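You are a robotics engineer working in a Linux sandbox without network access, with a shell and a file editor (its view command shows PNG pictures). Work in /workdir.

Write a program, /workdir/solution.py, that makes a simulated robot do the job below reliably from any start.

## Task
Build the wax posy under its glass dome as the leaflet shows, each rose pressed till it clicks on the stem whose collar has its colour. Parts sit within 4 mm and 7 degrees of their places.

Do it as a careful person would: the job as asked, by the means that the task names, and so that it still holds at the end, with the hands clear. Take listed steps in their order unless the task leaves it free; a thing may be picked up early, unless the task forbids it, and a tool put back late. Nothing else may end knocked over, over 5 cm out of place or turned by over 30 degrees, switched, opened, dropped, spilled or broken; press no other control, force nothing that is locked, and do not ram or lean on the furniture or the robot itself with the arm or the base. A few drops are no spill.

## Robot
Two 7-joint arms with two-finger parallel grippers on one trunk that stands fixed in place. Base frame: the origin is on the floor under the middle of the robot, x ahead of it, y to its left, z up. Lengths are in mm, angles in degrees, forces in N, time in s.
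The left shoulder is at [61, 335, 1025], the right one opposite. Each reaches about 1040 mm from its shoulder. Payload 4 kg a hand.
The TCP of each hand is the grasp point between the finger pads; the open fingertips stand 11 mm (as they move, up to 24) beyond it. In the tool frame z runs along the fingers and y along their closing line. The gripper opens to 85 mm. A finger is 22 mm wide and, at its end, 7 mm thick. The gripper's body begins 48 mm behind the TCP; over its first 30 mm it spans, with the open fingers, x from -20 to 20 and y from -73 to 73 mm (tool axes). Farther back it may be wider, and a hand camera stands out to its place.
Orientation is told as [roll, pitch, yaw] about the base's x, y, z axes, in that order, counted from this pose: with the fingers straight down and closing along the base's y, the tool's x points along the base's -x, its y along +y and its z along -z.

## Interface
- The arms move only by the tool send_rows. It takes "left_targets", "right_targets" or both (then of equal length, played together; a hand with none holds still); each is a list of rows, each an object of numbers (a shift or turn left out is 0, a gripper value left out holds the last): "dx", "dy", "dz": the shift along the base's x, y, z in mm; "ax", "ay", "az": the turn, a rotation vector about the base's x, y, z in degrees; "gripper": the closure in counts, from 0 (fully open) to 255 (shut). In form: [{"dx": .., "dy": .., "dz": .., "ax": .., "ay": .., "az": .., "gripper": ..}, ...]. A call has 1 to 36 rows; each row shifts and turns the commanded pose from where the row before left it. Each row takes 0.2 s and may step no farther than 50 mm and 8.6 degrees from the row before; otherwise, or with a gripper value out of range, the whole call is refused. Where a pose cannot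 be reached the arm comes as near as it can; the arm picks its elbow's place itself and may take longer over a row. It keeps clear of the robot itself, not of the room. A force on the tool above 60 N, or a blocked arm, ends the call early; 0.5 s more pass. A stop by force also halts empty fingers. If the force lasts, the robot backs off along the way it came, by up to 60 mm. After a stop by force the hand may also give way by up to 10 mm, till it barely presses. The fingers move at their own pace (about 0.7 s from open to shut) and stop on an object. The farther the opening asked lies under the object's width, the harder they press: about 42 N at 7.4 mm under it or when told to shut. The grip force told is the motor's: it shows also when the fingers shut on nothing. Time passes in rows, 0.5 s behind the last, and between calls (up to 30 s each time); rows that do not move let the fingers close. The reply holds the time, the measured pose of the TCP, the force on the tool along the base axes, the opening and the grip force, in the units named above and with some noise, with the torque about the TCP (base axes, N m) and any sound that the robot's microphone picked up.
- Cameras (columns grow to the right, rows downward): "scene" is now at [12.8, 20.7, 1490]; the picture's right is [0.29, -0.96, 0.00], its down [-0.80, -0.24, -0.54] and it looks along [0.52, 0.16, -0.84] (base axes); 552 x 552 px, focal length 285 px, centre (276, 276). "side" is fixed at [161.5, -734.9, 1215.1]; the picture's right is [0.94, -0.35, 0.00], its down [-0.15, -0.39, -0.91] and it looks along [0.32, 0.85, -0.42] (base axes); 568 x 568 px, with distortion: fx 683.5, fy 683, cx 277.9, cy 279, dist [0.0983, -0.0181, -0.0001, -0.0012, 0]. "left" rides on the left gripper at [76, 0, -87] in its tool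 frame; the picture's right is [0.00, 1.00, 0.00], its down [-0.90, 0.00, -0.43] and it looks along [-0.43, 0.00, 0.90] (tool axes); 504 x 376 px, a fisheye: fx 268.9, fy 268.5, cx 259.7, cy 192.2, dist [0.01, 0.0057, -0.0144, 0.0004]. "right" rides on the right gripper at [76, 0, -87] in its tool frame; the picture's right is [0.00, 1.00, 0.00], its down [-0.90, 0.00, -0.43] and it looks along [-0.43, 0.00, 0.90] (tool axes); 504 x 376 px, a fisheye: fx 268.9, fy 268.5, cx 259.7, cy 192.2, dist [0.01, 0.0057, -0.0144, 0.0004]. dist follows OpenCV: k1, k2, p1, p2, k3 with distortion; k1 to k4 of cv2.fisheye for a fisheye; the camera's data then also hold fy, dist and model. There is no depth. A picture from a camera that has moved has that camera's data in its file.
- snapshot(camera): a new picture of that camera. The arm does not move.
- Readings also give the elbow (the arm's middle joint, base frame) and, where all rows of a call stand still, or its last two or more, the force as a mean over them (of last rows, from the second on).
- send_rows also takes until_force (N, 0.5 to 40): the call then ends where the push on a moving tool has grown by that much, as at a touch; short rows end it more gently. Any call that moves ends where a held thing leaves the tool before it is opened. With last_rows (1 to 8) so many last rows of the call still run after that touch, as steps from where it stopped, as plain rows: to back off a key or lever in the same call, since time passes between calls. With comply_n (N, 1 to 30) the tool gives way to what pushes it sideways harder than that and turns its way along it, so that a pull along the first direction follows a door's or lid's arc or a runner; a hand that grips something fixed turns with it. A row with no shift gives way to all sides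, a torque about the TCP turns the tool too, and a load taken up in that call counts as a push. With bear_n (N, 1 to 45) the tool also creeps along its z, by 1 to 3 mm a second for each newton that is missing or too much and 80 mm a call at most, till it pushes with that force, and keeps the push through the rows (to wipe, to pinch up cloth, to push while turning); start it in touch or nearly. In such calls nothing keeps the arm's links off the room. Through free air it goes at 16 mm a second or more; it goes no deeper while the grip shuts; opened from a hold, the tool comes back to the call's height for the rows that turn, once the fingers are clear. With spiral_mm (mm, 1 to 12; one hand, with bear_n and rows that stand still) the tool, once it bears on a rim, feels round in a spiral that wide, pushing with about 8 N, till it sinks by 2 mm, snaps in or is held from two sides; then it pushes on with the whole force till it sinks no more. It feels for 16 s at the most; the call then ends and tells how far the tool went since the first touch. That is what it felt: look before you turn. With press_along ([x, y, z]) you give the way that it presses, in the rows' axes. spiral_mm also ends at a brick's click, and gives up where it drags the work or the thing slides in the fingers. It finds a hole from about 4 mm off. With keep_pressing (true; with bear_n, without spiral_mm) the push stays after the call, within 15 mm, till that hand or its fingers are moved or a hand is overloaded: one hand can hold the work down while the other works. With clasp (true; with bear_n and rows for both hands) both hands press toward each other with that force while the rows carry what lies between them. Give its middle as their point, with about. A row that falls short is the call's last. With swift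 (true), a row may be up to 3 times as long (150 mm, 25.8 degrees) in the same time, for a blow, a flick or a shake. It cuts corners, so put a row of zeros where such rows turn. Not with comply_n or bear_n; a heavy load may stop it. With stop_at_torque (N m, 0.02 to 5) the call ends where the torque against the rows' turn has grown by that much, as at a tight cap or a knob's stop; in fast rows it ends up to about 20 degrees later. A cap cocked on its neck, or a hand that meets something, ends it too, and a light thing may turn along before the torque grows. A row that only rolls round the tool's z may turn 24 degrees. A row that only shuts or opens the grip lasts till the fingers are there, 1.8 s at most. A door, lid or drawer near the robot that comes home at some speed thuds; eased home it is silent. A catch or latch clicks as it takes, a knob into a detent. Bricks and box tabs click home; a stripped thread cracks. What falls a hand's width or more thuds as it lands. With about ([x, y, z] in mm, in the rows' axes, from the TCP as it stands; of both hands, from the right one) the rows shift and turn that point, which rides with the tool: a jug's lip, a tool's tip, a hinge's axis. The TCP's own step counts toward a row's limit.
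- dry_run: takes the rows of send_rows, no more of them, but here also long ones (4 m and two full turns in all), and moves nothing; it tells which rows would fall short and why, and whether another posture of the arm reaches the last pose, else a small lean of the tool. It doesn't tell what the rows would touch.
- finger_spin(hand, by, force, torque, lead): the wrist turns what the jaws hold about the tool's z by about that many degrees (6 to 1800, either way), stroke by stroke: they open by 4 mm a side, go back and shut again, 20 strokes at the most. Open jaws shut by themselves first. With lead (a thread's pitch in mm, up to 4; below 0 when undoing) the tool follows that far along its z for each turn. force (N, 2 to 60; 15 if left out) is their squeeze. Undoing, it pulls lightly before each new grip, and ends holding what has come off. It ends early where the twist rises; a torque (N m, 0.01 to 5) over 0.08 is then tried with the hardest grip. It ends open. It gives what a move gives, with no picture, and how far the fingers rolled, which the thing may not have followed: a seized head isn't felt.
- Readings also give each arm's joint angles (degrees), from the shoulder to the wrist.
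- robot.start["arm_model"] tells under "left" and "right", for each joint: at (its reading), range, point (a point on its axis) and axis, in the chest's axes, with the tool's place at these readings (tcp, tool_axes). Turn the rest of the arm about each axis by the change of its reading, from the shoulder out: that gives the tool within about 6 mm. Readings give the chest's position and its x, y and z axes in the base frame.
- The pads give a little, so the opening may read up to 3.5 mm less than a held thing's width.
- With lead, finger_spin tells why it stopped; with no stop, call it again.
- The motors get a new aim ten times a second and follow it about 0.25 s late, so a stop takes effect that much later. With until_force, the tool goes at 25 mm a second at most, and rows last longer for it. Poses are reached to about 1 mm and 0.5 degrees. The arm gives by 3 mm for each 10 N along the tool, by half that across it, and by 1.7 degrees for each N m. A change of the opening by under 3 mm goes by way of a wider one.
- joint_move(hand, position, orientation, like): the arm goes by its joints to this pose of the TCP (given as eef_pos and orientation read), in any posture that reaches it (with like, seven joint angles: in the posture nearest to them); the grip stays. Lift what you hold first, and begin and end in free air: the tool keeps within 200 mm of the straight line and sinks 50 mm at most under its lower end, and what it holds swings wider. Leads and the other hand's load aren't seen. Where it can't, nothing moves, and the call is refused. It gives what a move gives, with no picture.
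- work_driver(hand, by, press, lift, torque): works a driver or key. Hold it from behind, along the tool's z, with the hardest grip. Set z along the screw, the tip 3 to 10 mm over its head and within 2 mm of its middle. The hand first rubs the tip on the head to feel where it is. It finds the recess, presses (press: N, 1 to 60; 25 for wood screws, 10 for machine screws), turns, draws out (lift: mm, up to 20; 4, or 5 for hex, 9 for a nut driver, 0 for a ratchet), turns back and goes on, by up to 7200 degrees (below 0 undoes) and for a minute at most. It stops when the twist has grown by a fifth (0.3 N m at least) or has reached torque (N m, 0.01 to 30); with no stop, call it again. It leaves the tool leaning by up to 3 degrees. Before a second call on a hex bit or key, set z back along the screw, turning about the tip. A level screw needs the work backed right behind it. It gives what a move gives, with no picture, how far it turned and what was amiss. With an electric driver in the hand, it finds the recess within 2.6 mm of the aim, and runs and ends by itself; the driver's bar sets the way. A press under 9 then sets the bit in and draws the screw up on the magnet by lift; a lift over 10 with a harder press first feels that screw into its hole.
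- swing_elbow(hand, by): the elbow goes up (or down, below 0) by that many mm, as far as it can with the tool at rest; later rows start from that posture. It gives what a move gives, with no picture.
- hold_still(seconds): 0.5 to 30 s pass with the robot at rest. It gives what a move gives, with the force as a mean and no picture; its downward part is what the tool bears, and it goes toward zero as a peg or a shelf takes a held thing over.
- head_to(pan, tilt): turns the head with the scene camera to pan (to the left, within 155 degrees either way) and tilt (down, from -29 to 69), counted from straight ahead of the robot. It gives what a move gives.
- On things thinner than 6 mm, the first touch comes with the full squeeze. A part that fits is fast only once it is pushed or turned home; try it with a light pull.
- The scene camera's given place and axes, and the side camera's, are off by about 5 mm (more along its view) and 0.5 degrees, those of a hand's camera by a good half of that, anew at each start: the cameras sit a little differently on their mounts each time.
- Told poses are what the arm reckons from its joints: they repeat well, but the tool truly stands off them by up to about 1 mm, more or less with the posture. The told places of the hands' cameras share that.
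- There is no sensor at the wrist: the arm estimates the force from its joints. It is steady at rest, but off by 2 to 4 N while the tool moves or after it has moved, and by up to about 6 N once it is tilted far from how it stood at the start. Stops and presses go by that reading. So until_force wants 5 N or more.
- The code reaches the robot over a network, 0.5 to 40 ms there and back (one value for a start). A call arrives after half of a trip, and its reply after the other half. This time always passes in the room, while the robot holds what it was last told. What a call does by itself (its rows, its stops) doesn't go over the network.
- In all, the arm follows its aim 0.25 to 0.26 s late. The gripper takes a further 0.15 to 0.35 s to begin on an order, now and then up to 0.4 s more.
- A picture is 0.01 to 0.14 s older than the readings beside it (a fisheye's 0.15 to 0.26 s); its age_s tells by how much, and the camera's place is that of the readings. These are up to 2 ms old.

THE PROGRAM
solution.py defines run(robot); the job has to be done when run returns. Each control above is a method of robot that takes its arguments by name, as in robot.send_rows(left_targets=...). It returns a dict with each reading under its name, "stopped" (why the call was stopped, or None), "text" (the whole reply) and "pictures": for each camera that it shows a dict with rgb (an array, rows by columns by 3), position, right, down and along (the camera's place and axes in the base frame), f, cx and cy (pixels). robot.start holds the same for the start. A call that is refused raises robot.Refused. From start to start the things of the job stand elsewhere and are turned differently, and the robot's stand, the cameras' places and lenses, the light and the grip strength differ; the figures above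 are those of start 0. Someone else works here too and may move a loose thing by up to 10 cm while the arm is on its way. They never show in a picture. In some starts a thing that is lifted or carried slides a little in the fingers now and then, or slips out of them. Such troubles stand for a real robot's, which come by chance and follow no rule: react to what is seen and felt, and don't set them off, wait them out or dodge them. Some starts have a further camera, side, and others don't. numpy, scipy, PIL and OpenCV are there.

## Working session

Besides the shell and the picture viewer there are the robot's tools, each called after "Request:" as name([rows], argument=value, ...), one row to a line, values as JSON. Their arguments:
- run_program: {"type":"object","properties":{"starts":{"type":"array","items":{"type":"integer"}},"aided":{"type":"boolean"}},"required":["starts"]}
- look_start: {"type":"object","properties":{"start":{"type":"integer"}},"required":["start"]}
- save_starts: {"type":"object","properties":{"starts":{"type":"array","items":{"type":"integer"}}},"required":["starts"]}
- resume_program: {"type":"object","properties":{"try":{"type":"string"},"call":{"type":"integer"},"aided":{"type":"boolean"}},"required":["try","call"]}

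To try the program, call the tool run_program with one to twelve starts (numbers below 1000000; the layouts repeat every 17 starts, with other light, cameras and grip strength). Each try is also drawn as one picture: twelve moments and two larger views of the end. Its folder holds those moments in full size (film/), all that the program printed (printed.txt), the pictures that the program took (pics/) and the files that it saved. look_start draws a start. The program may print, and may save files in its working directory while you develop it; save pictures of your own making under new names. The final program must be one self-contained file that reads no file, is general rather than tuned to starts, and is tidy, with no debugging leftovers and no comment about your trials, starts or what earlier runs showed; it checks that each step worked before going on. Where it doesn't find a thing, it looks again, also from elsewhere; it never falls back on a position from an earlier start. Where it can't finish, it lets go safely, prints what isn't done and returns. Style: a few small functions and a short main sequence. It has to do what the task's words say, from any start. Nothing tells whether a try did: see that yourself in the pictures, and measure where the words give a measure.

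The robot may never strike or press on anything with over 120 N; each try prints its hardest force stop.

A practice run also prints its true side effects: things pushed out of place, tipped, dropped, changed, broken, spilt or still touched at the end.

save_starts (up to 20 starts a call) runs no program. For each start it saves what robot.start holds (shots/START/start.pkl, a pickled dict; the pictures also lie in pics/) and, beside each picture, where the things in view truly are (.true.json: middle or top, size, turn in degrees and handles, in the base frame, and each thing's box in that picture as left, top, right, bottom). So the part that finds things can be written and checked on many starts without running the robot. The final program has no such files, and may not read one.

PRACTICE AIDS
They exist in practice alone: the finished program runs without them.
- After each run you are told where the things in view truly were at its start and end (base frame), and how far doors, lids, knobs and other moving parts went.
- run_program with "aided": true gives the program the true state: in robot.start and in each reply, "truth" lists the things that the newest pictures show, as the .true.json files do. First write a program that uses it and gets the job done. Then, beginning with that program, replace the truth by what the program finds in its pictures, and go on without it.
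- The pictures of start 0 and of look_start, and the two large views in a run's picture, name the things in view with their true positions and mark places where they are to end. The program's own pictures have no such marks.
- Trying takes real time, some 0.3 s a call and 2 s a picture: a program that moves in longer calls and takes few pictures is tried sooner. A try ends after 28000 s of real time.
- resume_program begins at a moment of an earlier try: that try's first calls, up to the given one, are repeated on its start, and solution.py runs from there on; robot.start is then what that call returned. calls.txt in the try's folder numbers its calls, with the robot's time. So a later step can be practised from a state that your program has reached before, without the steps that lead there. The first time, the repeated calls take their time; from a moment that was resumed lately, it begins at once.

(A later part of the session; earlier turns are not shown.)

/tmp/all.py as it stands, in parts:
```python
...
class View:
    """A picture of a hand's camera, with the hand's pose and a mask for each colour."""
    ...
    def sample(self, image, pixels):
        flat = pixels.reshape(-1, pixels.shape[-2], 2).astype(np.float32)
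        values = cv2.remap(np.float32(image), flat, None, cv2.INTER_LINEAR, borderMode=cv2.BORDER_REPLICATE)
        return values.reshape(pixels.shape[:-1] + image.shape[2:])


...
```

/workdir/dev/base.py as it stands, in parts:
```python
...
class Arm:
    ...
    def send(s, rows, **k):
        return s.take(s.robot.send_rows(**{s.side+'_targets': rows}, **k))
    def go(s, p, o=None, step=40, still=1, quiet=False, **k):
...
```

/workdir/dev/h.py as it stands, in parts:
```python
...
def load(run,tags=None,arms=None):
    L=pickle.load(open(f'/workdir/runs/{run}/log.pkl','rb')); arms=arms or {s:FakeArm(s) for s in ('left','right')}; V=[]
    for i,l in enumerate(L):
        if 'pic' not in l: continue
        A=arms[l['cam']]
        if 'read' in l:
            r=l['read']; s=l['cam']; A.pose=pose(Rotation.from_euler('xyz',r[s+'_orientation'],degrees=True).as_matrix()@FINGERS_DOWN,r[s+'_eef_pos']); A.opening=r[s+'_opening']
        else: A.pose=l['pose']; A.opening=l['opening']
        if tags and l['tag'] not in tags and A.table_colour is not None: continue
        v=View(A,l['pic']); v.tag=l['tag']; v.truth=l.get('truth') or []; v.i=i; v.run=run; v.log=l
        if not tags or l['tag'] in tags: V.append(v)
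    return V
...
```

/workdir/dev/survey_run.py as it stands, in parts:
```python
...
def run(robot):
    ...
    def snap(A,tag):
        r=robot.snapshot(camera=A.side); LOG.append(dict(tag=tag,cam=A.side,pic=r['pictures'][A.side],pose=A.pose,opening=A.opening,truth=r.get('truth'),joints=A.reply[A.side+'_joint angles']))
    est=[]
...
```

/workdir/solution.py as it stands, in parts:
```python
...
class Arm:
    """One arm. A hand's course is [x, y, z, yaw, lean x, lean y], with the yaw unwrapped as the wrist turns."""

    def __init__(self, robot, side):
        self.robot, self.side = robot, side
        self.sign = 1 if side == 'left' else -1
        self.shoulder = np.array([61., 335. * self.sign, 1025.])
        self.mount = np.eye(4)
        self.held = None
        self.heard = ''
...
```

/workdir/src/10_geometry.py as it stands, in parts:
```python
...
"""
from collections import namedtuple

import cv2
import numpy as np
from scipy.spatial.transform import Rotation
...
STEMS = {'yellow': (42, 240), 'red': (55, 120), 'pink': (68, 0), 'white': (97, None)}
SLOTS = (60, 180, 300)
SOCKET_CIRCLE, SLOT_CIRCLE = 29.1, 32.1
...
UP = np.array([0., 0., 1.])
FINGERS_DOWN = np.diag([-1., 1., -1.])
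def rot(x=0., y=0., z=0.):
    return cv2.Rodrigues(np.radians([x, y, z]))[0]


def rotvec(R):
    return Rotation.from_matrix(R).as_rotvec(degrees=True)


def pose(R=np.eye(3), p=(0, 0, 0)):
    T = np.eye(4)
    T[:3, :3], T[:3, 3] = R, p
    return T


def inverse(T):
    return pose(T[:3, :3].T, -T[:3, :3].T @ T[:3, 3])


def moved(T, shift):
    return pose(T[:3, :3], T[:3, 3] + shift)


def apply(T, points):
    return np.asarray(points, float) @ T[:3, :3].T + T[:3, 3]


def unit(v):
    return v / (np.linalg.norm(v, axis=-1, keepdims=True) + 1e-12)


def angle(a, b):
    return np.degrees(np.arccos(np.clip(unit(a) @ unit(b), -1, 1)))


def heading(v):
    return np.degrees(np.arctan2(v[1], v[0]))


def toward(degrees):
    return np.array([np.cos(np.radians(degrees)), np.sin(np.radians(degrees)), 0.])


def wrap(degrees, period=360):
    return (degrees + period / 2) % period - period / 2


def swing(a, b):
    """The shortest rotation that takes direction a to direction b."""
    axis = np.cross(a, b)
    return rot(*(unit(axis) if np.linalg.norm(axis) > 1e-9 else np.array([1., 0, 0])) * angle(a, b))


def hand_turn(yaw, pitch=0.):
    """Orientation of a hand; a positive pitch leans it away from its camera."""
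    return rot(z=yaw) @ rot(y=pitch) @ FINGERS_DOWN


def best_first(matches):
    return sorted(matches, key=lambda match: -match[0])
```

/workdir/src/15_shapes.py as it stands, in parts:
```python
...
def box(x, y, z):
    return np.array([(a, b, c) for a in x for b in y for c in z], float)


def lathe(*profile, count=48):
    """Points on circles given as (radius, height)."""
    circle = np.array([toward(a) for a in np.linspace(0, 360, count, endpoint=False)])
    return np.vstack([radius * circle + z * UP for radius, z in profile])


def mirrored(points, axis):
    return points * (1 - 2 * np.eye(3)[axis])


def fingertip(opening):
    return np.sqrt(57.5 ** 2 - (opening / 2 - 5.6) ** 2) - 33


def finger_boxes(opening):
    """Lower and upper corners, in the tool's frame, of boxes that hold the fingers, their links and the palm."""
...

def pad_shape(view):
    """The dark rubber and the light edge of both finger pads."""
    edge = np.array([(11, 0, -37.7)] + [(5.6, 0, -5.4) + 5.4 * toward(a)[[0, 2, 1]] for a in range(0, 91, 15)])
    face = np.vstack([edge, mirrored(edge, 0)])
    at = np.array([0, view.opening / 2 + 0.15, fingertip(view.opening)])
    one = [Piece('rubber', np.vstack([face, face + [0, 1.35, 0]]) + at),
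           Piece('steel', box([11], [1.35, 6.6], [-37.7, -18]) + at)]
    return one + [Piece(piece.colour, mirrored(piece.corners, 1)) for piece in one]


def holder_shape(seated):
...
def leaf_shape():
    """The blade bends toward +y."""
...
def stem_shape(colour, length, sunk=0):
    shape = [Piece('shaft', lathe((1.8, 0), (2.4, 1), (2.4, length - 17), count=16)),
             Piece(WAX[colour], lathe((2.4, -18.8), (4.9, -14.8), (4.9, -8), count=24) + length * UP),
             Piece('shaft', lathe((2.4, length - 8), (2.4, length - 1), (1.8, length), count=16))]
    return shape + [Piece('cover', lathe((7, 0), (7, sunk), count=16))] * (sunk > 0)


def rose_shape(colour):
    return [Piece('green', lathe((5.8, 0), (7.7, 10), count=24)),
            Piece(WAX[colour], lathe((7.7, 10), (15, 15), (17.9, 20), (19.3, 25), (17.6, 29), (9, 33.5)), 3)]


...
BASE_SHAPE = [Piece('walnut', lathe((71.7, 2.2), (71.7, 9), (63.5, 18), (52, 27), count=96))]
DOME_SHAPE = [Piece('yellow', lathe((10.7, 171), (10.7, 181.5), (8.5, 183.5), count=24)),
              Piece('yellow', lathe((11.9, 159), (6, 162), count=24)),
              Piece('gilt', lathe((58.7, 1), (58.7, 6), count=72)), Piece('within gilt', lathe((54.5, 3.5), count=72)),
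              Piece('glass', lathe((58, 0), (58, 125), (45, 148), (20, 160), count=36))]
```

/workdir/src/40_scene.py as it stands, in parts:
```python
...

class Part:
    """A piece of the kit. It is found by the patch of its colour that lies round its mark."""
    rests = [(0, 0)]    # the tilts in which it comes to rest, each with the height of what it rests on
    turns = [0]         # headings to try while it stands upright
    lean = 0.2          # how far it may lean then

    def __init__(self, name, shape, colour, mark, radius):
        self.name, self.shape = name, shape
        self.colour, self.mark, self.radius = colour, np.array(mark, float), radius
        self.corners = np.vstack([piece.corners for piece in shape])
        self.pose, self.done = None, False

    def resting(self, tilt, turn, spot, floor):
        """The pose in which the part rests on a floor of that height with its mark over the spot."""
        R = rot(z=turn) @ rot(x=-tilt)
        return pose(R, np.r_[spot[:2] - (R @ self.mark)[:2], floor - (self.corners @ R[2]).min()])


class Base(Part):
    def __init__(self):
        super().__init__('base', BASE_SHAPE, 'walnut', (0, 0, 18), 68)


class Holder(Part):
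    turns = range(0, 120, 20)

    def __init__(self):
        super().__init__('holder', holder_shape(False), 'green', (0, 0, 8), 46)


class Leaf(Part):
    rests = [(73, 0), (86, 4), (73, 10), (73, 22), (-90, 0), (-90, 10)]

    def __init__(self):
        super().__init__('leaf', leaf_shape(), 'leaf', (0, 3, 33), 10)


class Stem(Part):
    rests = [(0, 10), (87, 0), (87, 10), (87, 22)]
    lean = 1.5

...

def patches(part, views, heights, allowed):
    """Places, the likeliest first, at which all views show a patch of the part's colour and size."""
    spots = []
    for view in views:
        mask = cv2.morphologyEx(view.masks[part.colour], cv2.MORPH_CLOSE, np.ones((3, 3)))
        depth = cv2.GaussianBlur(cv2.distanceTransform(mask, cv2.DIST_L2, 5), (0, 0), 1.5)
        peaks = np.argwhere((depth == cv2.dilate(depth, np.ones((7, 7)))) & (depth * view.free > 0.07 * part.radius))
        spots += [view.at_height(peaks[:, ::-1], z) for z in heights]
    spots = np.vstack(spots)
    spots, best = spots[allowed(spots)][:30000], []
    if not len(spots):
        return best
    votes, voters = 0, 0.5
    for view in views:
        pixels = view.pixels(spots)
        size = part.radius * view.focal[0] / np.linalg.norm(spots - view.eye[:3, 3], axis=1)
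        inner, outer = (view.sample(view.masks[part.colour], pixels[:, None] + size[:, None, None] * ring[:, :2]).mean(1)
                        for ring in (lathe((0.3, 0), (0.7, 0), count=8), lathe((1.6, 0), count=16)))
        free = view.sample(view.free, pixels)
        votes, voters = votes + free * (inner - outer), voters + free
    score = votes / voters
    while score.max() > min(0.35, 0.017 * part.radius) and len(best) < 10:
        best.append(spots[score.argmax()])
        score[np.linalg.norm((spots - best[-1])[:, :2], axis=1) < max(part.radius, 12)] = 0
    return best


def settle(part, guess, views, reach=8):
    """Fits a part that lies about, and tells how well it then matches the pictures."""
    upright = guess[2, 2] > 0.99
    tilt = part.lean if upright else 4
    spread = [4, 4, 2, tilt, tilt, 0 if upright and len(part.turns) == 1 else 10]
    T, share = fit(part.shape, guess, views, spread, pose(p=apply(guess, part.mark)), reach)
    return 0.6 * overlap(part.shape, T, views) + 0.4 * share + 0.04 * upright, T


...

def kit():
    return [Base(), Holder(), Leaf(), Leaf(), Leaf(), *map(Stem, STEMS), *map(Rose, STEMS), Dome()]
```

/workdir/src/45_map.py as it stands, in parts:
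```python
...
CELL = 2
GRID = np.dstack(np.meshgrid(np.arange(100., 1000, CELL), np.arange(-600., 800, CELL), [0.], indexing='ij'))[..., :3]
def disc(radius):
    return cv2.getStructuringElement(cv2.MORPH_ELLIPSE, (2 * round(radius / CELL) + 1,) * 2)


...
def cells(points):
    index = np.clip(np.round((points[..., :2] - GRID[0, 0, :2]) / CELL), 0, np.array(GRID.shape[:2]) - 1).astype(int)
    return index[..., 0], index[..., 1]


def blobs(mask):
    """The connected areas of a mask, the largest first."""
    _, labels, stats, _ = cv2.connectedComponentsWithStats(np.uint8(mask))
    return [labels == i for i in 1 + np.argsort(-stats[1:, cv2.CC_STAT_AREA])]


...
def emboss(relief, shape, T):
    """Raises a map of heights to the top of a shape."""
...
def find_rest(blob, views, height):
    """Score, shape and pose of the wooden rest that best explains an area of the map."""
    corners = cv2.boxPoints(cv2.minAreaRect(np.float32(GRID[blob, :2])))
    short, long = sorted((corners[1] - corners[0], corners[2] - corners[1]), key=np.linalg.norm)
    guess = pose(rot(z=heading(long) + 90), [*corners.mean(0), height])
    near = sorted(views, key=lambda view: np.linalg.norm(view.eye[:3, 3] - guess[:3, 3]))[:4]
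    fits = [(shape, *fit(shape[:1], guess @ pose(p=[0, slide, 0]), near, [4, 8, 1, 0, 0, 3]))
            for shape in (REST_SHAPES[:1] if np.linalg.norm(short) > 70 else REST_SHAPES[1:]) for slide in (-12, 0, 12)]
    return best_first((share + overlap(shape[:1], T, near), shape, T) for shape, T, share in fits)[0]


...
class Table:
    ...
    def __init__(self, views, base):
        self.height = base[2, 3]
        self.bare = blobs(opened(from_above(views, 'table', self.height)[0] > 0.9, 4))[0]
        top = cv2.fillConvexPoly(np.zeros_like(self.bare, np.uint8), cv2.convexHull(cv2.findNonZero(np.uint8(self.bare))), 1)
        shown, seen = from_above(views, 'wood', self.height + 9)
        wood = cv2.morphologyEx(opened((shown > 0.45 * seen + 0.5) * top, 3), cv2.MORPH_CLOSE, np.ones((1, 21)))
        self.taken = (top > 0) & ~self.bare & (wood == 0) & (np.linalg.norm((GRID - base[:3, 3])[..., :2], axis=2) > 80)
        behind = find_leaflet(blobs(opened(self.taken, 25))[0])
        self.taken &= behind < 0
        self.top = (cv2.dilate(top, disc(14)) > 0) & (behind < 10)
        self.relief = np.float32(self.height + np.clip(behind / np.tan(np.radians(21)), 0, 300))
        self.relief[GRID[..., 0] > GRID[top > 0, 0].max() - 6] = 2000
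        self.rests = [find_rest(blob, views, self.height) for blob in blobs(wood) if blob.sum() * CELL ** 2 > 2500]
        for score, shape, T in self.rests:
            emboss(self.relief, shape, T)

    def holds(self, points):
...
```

```bash
cd /workdir && cat > src/30_arm.py <<'E'
# ---------------------------------------------------------------- arms

class Mishap(Exception):
    """A step did not go as planned."""


class Arm:
    """One arm. A hand's course is [x, y, z, yaw, lean x, lean y], with the yaw unwrapped as the wrist turns."""

    def __init__(self, robot, side):
        self.robot, self.side = robot, side
        self.sign = 1 if side == 'left' else -1
        self.shoulder = np.array([61., 335. * self.sign, 1025.])
        self.parking = pose(hand_turn(90 * self.sign), [330, 500 * self.sign, 1050])
        self.mount, self.table_colour = np.eye(4), None
        self.part, self.hold, self.heard = None, None, ''
        self.read(robot.start)

    def read(self, reply):
        turn = Rotation.from_euler('xyz', reply[self.side + '_orientation'], degrees=True).as_matrix()
        self.pose = pose(turn @ FINGERS_DOWN, reply[self.side + '_eef_pos'])
        self.opening = reply[self.side + '_opening']
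        self.joints, self.elbow = reply[self.side + '_joint angles'], reply[self.side + '_elbow']
        self.heard += str(reply.get('heard', ''))

    def span(self, T):
        """From the shoulder to the wrist."""
        return T[:3, 3] - 310 * T[:3, 2] - self.shoulder

    def top_elbow(self, T):
        way, length = unit(self.span(T)), np.linalg.norm(self.span(T))
        along = (421 ** 2 - 314 ** 2 + length ** 2) / (2 * length)
        return self.shoulder + along * way + np.sqrt(max(0, 421 ** 2 - along ** 2)) * unit(UP - way[2] * way)

    def strain(self, T):
        """How near a pose brings the arm to its limits; over 1 it is out of reach."""
        span = self.span(T)
        roll = self.course(T)[3] - heading(span) - 180 * self.sign
        bend = angle(self.shoulder + span - self.top_elbow(T), T[:3, 2])
        return max(abs(np.linalg.norm(span) - 500) / 215, abs(roll) / 165, bend / 116)

    def course(self, T, near=None):
        lean = swing(UP, -T[:3, 2])
        yaw = heading((lean.T @ T[:3, :3] @ FINGERS_DOWN)[:, 0])
        near = heading(self.span(T)) + 180 * self.sign if near is None else near
        return np.r_[T[:3, 3], near + wrap(yaw - near), rotvec(lean)[:2]]

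    def path(self, start, targets, step, turn):
        """Poses on straight lines through the targets, turning the way that the wrist allows."""
        roll = self.joints[6] / 2 if start is self.pose else 0
        here, poses = self.course(start, heading(self.span(start)) + (180 - roll) * self.sign), []
        for target in targets:
            there = self.course(target, here[3] if abs(wrap(self.course(target)[3] - here[3])) < 10 else None)
            count = np.ceil(max(1e-6, np.linalg.norm((there - here)[:3]) / step, np.linalg.norm((there - here)[3:]) / turn))
            poses += [pose(rot(*c[4:]) @ rot(z=c[3]) @ FINGERS_DOWN, c[:3]) for c in np.linspace(here, there, int(count) + 1)[1:]]
            here = there
        return poses

    def rows(self, poses):
        changes = [np.r_[b[:3, 3] - a[:3, 3], rotvec(b[:3, :3] @ a[:3, :3].T)] for a, b in zip([self.pose] + poses, poses)]
        return [dict(zip(('dx', 'dy', 'dz', 'ax', 'ay', 'az'), map(float, change))) for change in changes]

    def reaches(self, targets):
        try:
            reply = self.robot.dry_run(**{self.side + '_targets': self.rows(self.path(self.pose, targets, 300, 40))})
        except self.robot.Refused:
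            return False
        return 'every row is in reach' in reply['text']

    def send(self, rows):
        for i in range(0, len(rows), 36):
            reply = self.robot.send_rows(**{self.side + '_targets': rows[i:i + 36]})
            self.read(reply)
            if reply['stopped']:
                raise Mishap(f'the {self.side} arm was stopped: {reply["stopped"]}')
            if self.part and self.opening < self.part.width - 5:
                raise Mishap(f'the {self.part.name} is no longer held')

    def go(self, *targets, step=40):
        for target in targets:
            self.send(self.rows(self.path(self.pose, [target], step, step / 5)))
            if np.linalg.norm(self.pose[:3, 3] - target[:3, 3]) > 9 or np.linalg.norm(rotvec(self.pose[:3, :3].T @ target[:3, :3])) > 4:
                raise Mishap(f'the {self.side} arm fell short')

    def grip(self, opening):
        self.send([{'gripper': float(np.clip(255 * (1 - opening / 85), 0, 255))}])

    def raise_elbow(self):
        sag = self.top_elbow(self.pose)[2] - self.elbow[2]
        if sag > 40:
            self.read(self.robot.swing_elbow(hand=self.side, by=float(sag)))

    def look(self):
        self.send([{}] * 2)
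        return View(self, self.robot.snapshot(camera=self.side)['pictures'][self.side])


E
python3 - <<'E'
s=open('/workdir/src/40_scene.py').read()
a=s.index('class Part:'); b=s.index('def patches')
s=s[:a]+'''class Part:
    """A piece of the kit. It is found by the patch of its colour that lies round its mark, and held at its grip."""
    rests = [(0, 0)]                # tilts in which it comes to rest, each with the height of what it rests on
    turns = [0]                     # headings to try while it stands upright
    wobble = 0.2                    # how far it may lean then
    spins = range(0, 360, 15)       # turns about its axis that change nothing
    leans = (20, 28, 12, 36, 44)    # angles of the hand to its axis, the best first
    bite = 6                        # how far from the fingertips it is held
    depth = 9                       # how far it goes into its seat
    hovers = (45,)                  # heights over its seat from which to take aim

    def __init__(self, name, shape, colour, mark, radius, grip=None, width=None):
        self.name, self.shape, self.colour, self.radius, self.width = name, shape, colour, radius, width
        self.mark, self.grip = np.array(mark, float), np.array(grip or mark, float)
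        self.corners = np.vstack([piece.corners for piece in shape])
        self.held_shape = self.seated_shape = shape
        self.pose, self.done, self.support = None, False, None

    def resting(self, tilt, turn, spot, floor):
        """The pose in which the part rests on a floor of that height with its mark over the spot."""
        R = rot(z=turn) @ rot(x=-tilt)
        return pose(R, np.r_[spot[:2] - (R @ self.mark)[:2], floor - (self.corners @ R[2]).min()])

    def seats(self):
        return [seat @ pose(rot(z=spin)) for seat in self.places() for spin in self.spins]

    def confirm(self, T, views):
        """Measures the part anew in its seat; tells whether it is there."""
        T, share = fit(self.seated_shape, T, views, self.play)
        if share > 0.3 and presence(self, T, views) > 0.35:
            self.pose = T
        return self.pose is T


class Base(Part):
    play = (4, 4, 2, 0.1, 0.1, 0)

    def __init__(self):
        super().__init__('base', BASE_SHAPE, 'walnut', (0, 0, 18), 68)


class Holder(Part):
    turns, spins, leans = range(0, 120, 20), (0, 120, 240), (0, 12, 20, -12, 28)
    play = (4, 4, 2, 0.3, 0.3, 3)

    def __init__(self, base):
        super().__init__('holder', holder_shape(False), 'green', (0, 0, 8), 46, (0, 0, 27), 16)
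        self.support, self.seated_shape = base, holder_shape(True)

    def places(self):
        return [pose(p=self.support.pose[:3, 3] + 18 * UP)]

    def place(self, circle, direction):
        """The floor of the socket that lies in this direction from the middle."""
        turn = wrap(heading(self.pose[:3, 0]), 120) + direction
        return pose(rot(z=turn - 90), self.pose[:3, 3] + circle * toward(turn) + 6 * UP)


class Leaf(Part):
    rests = [(73, 0), (86, 4), (73, 10), (73, 22), (-90, 0), (-90, 10)]
    spins, leans, depth = (0,), (28, 36, 20, 44, 52), 11
    play = (1, 1, 1.5, 4, 3, 4)

    def __init__(self, holder, leaves):
        super().__init__('leaf', leaf_shape(), 'leaf', (0, 3, 33), 10, (0, 3, 34), 22.8)
        self.support, self.leaves = holder, leaves

    def places(self):
        slots = [self.support.place(SLOT_CIRCLE, direction) for direction in SLOTS]
        filled = [leaf.pose[:3, 3] for leaf in self.leaves if leaf.done]
        return [slot for slot in slots if all(np.linalg.norm(slot[:3, 3] - foot) > 20 for foot in filled)]


class Stem(Part):
    rests, wobble = [(0, 10), (87, 0), (87, 10), (87, 22)], 1.5
    play = (0.7, 0.7, 1, 3, 3, 0)

    def __init__(self, holder, colour):
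        self.length, self.direction = STEMS[colour]
        super().__init__(colour + ' stem', stem_shape(colour, self.length, 12), colour, (0, 0, self.length - 12), 4.5,
                         width=9.6)
        self.depth = 26 if self.direction is None else 13
        self.support, self.hovers = holder, (self.depth + 35,)
        self.held_shape, self.seated_shape = stem_shape(colour, self.length), stem_shape(colour, self.length, self.depth)

    def places(self):
        return [self.support.place(0, 0) if self.direction is None else self.support.place(SOCKET_CIRCLE, self.direction)]


class Rose(Part):
    rests, wobble = [(0, 0), (0, 10), (60, 0), (60, 10), (60, 22)], 1
    bite, depth, hovers = 10, 8, (36,)
    play = (2, 2, 1.5, 2, 2, 0)

    def __init__(self, stem):
        super().__init__(stem.colour + ' rose', rose_shape(stem.colour), stem.colour, (0, 0, 23), 18, (0, 0, 25), 38)
        self.support = stem

    def places(self):
        return [pose(p=apply(self.support.pose, self.support.length * UP) - self.depth * UP)]


class Dome(Part):
    leans, bite, hovers = (0, 12, 20, -12, 28), 11, (150, 22)
    play = (3, 3, 3, 1, 1, 0)

    def __init__(self, base):
        super().__init__('dome', DOME_SHAPE, 'yellow', (0, 0, 174), 11, (0, 0, 176), 22)
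        self.support = base

    def places(self):
        return [pose(p=self.support.pose[:3, 3] + 17.5 * UP)]


def presence(part, T, views):
    """How much of the patch round a part's mark shows its colour."""
    mark, shares = apply(T, part.mark), []
    for view in views:
        size = part.radius * view.focal[0] / np.linalg.norm(mark - view.eye[:3, 3])
        pixels = view.pixels(mark) + size * lathe((0.5, 0), (0.85, 0), count=16)[:, :2]
        shares += list(view.sample(view.masks[part.colour], pixels)[view.sample(view.free, pixels) > 0.9])
    return np.mean(shares) if shares else 0.


'''+s[b:s.index('def kit()')]
s=s.replace("part.lean if upright","part.wobble if upright")
open('/workdir/src/40_scene.py','w').write(s)
s=open('/workdir/src/45_map.py').read()
s=s.replace("""        self.rests = [find_rest(blob, views, self.height) for blob in blobs(wood) if blob.sum() * CELL ** 2 > 2500]
        for score, shape, T in self.rests:
            emboss(self.relief, shape, T)
""","""        for blob in blobs(wood):
            if blob.sum() * CELL ** 2 > 2500:
                emboss(self.relief, *find_rest(blob, views, self.height))
""").replace('"""Score, shape and pose of','"""Shape and pose of').replace("for shape, T, share in fits)[0]","for shape, T, share in fits)[0][1:]")
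open('/workdir/src/45_map.py','w').write(s+'\n\n')
E
cat > src/50_plan.py <<'E'
# ---------------------------------------------------------------- planning

MARGINS = ((2, 0.8), (4, 3), (10, 8))    # sideways and upward: for the fingers, their links and the rest of the arm


def shell(low, high, step):
    points = box(*(np.linspace(a, b, round((b - a) / step) + 2) for a, b in zip(low, high)))
    return points[((points == low) | (points == high)).any(1)]


@cache
def hand_points(opening):
    """Points on the hand and the wrist, in the tool's frame, and for each the margin that it needs."""
    boxes = finger_boxes(opening)
    pad = np.vstack([PAD_FACE + [0, opening / 2 + y, fingertip(opening)] for y in (0, 3.3, 6.6)])
    fingers = np.vstack([pad, mirrored(pad, 1), shell(*boxes[1], 5), shell(*boxes[5], 5)])
    links = np.vstack([shell(*boxes[i], 9) for i in (2, 3, 6, 7, 8)])
    rest = np.vstack([lathe(*((38 if z > -150 else 50, z) for z in range(-78, -380, -14)), count=18),
                      shell((-56, -38, -122), (-30, 38, -79), 14), shell((37, -46, -160), (72, 46, -135), 14),
                      shell((38, -13, -113), (96, 13, -80), 14)])
    return np.vstack([fingers, links, rest]), np.repeat([0, 1, 2], [len(fingers), len(links), len(rest)])


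class Room:
    """The height of everything but the part that is being handled."""

    def __init__(self, world, without=None):
        relief = world.table.relief.copy()
        for part in world.parts:
            if part is not without and part.pose is not None:
                emboss(relief, part.shape, part.pose)
        self.relief = relief
        self.grown = np.array([cv2.dilate(relief, disc(aside)) + up for aside, up in MARGINS])

    def gap(self, arm, T, *openings, load=None):
        """How far the arm could sink from this pose. With a load, given as points, all margins are wide."""
        points, levels = map(np.concatenate, zip(*(hand_points(round(opening)) for opening in openings)))
        wrist = arm.shoulder + arm.span(T)
        forearm = np.linspace(wrist, (wrist + arm.top_elbow(T)) / 2 - 40 * UP, 6)[:, None] + lathe((45, -35), (0, -55), count=8)
        points = np.vstack([apply(T, points if load is None else np.vstack([points, load])), *forearm])
        levels = np.r_[levels, [2] * (len(points) - len(levels))] if load is None else 2
        return (points[:, 2] - self.grown[(levels, *cells(points))]).min()

    def route(self, arm, start, goal, opening, load=np.zeros((0, 3))):
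        """Waypoints up, across and down to the goal, as low as is safe; None if there is no way."""
        ways = []
        for back in (0, 120, 240):
            middle = arm.path(start, [goal], np.linalg.norm(goal[:3, 3] - start[:3, 3]) / 1.5 + 1e-3, 999)[0]
            via = [moved(middle, [-min(back, max(0, middle[0, 3] - 300)), 0, 0])] * (back > 0)
            z = max(start[2, 3], goal[2, 3])
            way = [moved(T, (z - T[2, 3]) * UP) for T in (start, *via, goal)]
            rise = max(0, 4 - min(self.gap(arm, T, opening, load=load) for T in arm.path(start, way, 12, 3)[::-1]
                                  if T[2, 3] > z - 0.01))
            way = [moved(T, rise * UP) for T in way]
            if rise < 260 and all(arm.strain(T) < 1.05 for T in way[1:]):
                ways.append((-rise - back / 3, way + [goal]))
                if rise < 60:
                    break
        return best_first(ways)[0][1] if ways else None


def direct_grasps(part):
    """Cost, pose and opening of hands that hold the part in a way that suits its seat."""
    upright = part.pose[2, 2] > 0.9
    for side in range(0, 360, 15) if upright and len(part.spins) > 1 else (90, -90):
        for rank, lean in enumerate(part.leans):
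            R = part.pose[:3, :3] @ hand_turn(side, -lean)
            for extra, pad in [(0, (0, 0, -part.bite)), (1, (-4.6, 0, -6))][:1 if upright else 2]:
                if R[2, 2] < -0.5:
                    hand = pose(R, apply(part.pose, part.grip) - R @ (pad + fingertip(part.width) * UP))
                    for room in (13, 8):
                        yield 1.5 * rank + extra + 3 * (room < 10), hand, part.width + room


def rough_grasps(part):
    """The same for hands that hold it just well enough to lay it down elsewhere."""
    for yaw, pitch, along in product(range(0, 360, 15), (0, 15, -15, 30, -30), (0, -8)):
        R = hand_turn(yaw, pitch)
        local = (apply(part.pose, part.corners) - apply(part.pose, part.grip + along * UP)) @ R
        across = local[abs(local[:, 0]) < 12, 1]
        low, high = across.min(), across.max()
        if high - low < 60:
            pad = [-4.6 * np.sign(pitch), -(low + high) / 2, fingertip(high - low) - 6]
            skew = np.degrees(np.arcsin(abs(R[:, 1] @ part.pose[:3, 2])))
            for room in (12, 7):
                yield (skew / 8 + abs(pitch) / 20 - along / 4 + 3 * (room < 10),
                       pose(R, apply(part.pose, part.grip + along * UP) - R @ pad), high - low + room)


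def fitted(room, arm, part, hand, opening):
    """The grasp, raised a little if the fingers need it, and how far; None if it does not fit."""
    rise = max(0, -room.gap(arm, hand, opening, min(opening, part.width)))
    return (moved(hand, rise * UP), rise) if rise < 3 and arm.strain(hand) < 1 else None


def seatings(room, arm, part, hold, start):
    """Numbers of the seats that the arm can serve with the part held like this, and the hand there; the best first."""
    options = []
    for number, seat in enumerate(part.seats()):
        hand = seat @ inverse(hold)
        strain = max(arm.strain(hand), arm.strain(moved(hand, part.hovers[0] * UP)))
        gap = room.gap(arm, hand, part.width, part.width + 9) if strain < 1 else -1
        if gap > 0:
            turn = abs(arm.course(hand)[3] - arm.course(start)[3])
            outside = hand[:2, 0] @ (seat[:2, 3] - part.support.pose[:2, 3]) / SOCKET_CIRCLE
            options.append((-4 * strain ** 4 - turn / 120 - outside + min(gap, 6) / 2, number, hand))
    return best_first(options)


def lay_downs(world, room, arm, part, hold, start):
    """Hands that lay the part on a free spot with its top toward the robot; the best first."""
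    free = cv2.distanceTransform(np.uint8(world.table.bare & (room.relief <= world.table.height + 1)), cv2.DIST_L2, 5)
    size = np.ptp(part.corners[:, 0]) / 2 + 32
    now, options = start @ hold, []
    for spot in GRID[::12, ::12][CELL * free[::12, ::12] > size]:
        for turn in range(-60, 61, 30):
            R = rot(z=180 + turn - heading(now[:3, 2]) if now[2, 2] < 0.9 else turn) @ now[:3, :3]
            hand = pose(R, np.r_[spot[:2] - (R @ part.mark)[:2], world.table.height + 1.5 - (part.corners @ R[2]).min()]) @ inverse(hold)
            cost = np.linalg.norm(spot[:2] - now[:2, 3]) / 100 + abs(turn) / 30 - min(CELL * free[cells(spot)], size + 30) / 10
            options.append((-cost - 4 * arm.strain(hand) ** 4, hand))
    for _, hand in best_first(options)[:200]:
        gap = room.gap(arm, hand, part.width, part.width + 25)
        if gap > -4 and arm.strain(hand) < 1:
            yield moved(hand, max(0, -gap) * UP)


Plan = namedtuple('Plan', 'cost arm part hand opening direct')


def plans(world, part, direct):
    """Ways to take the part, the best first, for which there is also a way to put it down."""
    room, options = Room(world, part), []
    for cost, hand, opening in direct_grasps(part) if direct else rough_grasps(part):
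        for arm in world.arms:
            if arm.strain(hand) < 1:
                turn = abs(arm.course(hand)[3] - arm.course(arm.pose)[3])
                cost_here = cost + 4 * arm.strain(hand) ** 4 + turn / 200 + 1.5 * (arm is not world.busy)
                options.append((-cost_here, arm, hand, opening))
    queue = []
    for score, arm, hand, opening in best_first(options):
        grasp = fitted(room, arm, part, hand, opening)
        if grasp:
            queue.append((score - 1.5 * grasp[1], arm, grasp[0], opening))
    for score, arm, hand, opening in best_first(queue):
        hold = inverse(hand) @ part.pose
        goals = (goal for *_, goal in seatings(room, arm, part, hold, hand)) if direct else lay_downs(world, room, arm, part, hold, hand)
        for goal in islice(goals, 2):
            there = room.route(arm, arm.pose, moved(hand, 70 * UP), opening)
            onward = room.route(arm, hand, moved(goal, part.hovers[0] * UP), part.width, apply(hold, part.corners))
            if there and onward:
                yield Plan(-score, arm, part, hand, opening, direct), there + [hand] + onward + [goal]


E
python3 - <<'E'
s=open('/workdir/src/10_geometry.py').read()
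s=s.replace("from collections import namedtuple\n","from collections import namedtuple\nfrom functools import cache\nfrom itertools import islice, product\n")
open('/workdir/src/10_geometry.py','w').write(s)
s=open('/workdir/src/15_shapes.py').read()
a=s.index("def pad_shape"); b=s.index("    at = np.array")
s=s[:a]+'''PAD_EDGE = np.array([(11, 0, z) for z in np.linspace(-37.7, -10, 6)] + [(0, 0, 0)]
                    + [(5.6, 0, -5.4) + 5.4 * toward(a)[[0, 2, 1]] for a in range(0, 91, 15)])
PAD_FACE = np.vstack([PAD_EDGE, mirrored(PAD_EDGE, 0)])


def pad_shape(view):
    """The dark rubber and the light edge of both finger pads."""
'''+s[b:].replace("np.vstack([face, face + ","np.vstack([PAD_FACE, PAD_FACE + ")
open('/workdir/src/15_shapes.py','w').write(s)
E
python3 --version
```

```text
Python 3.13.15
```

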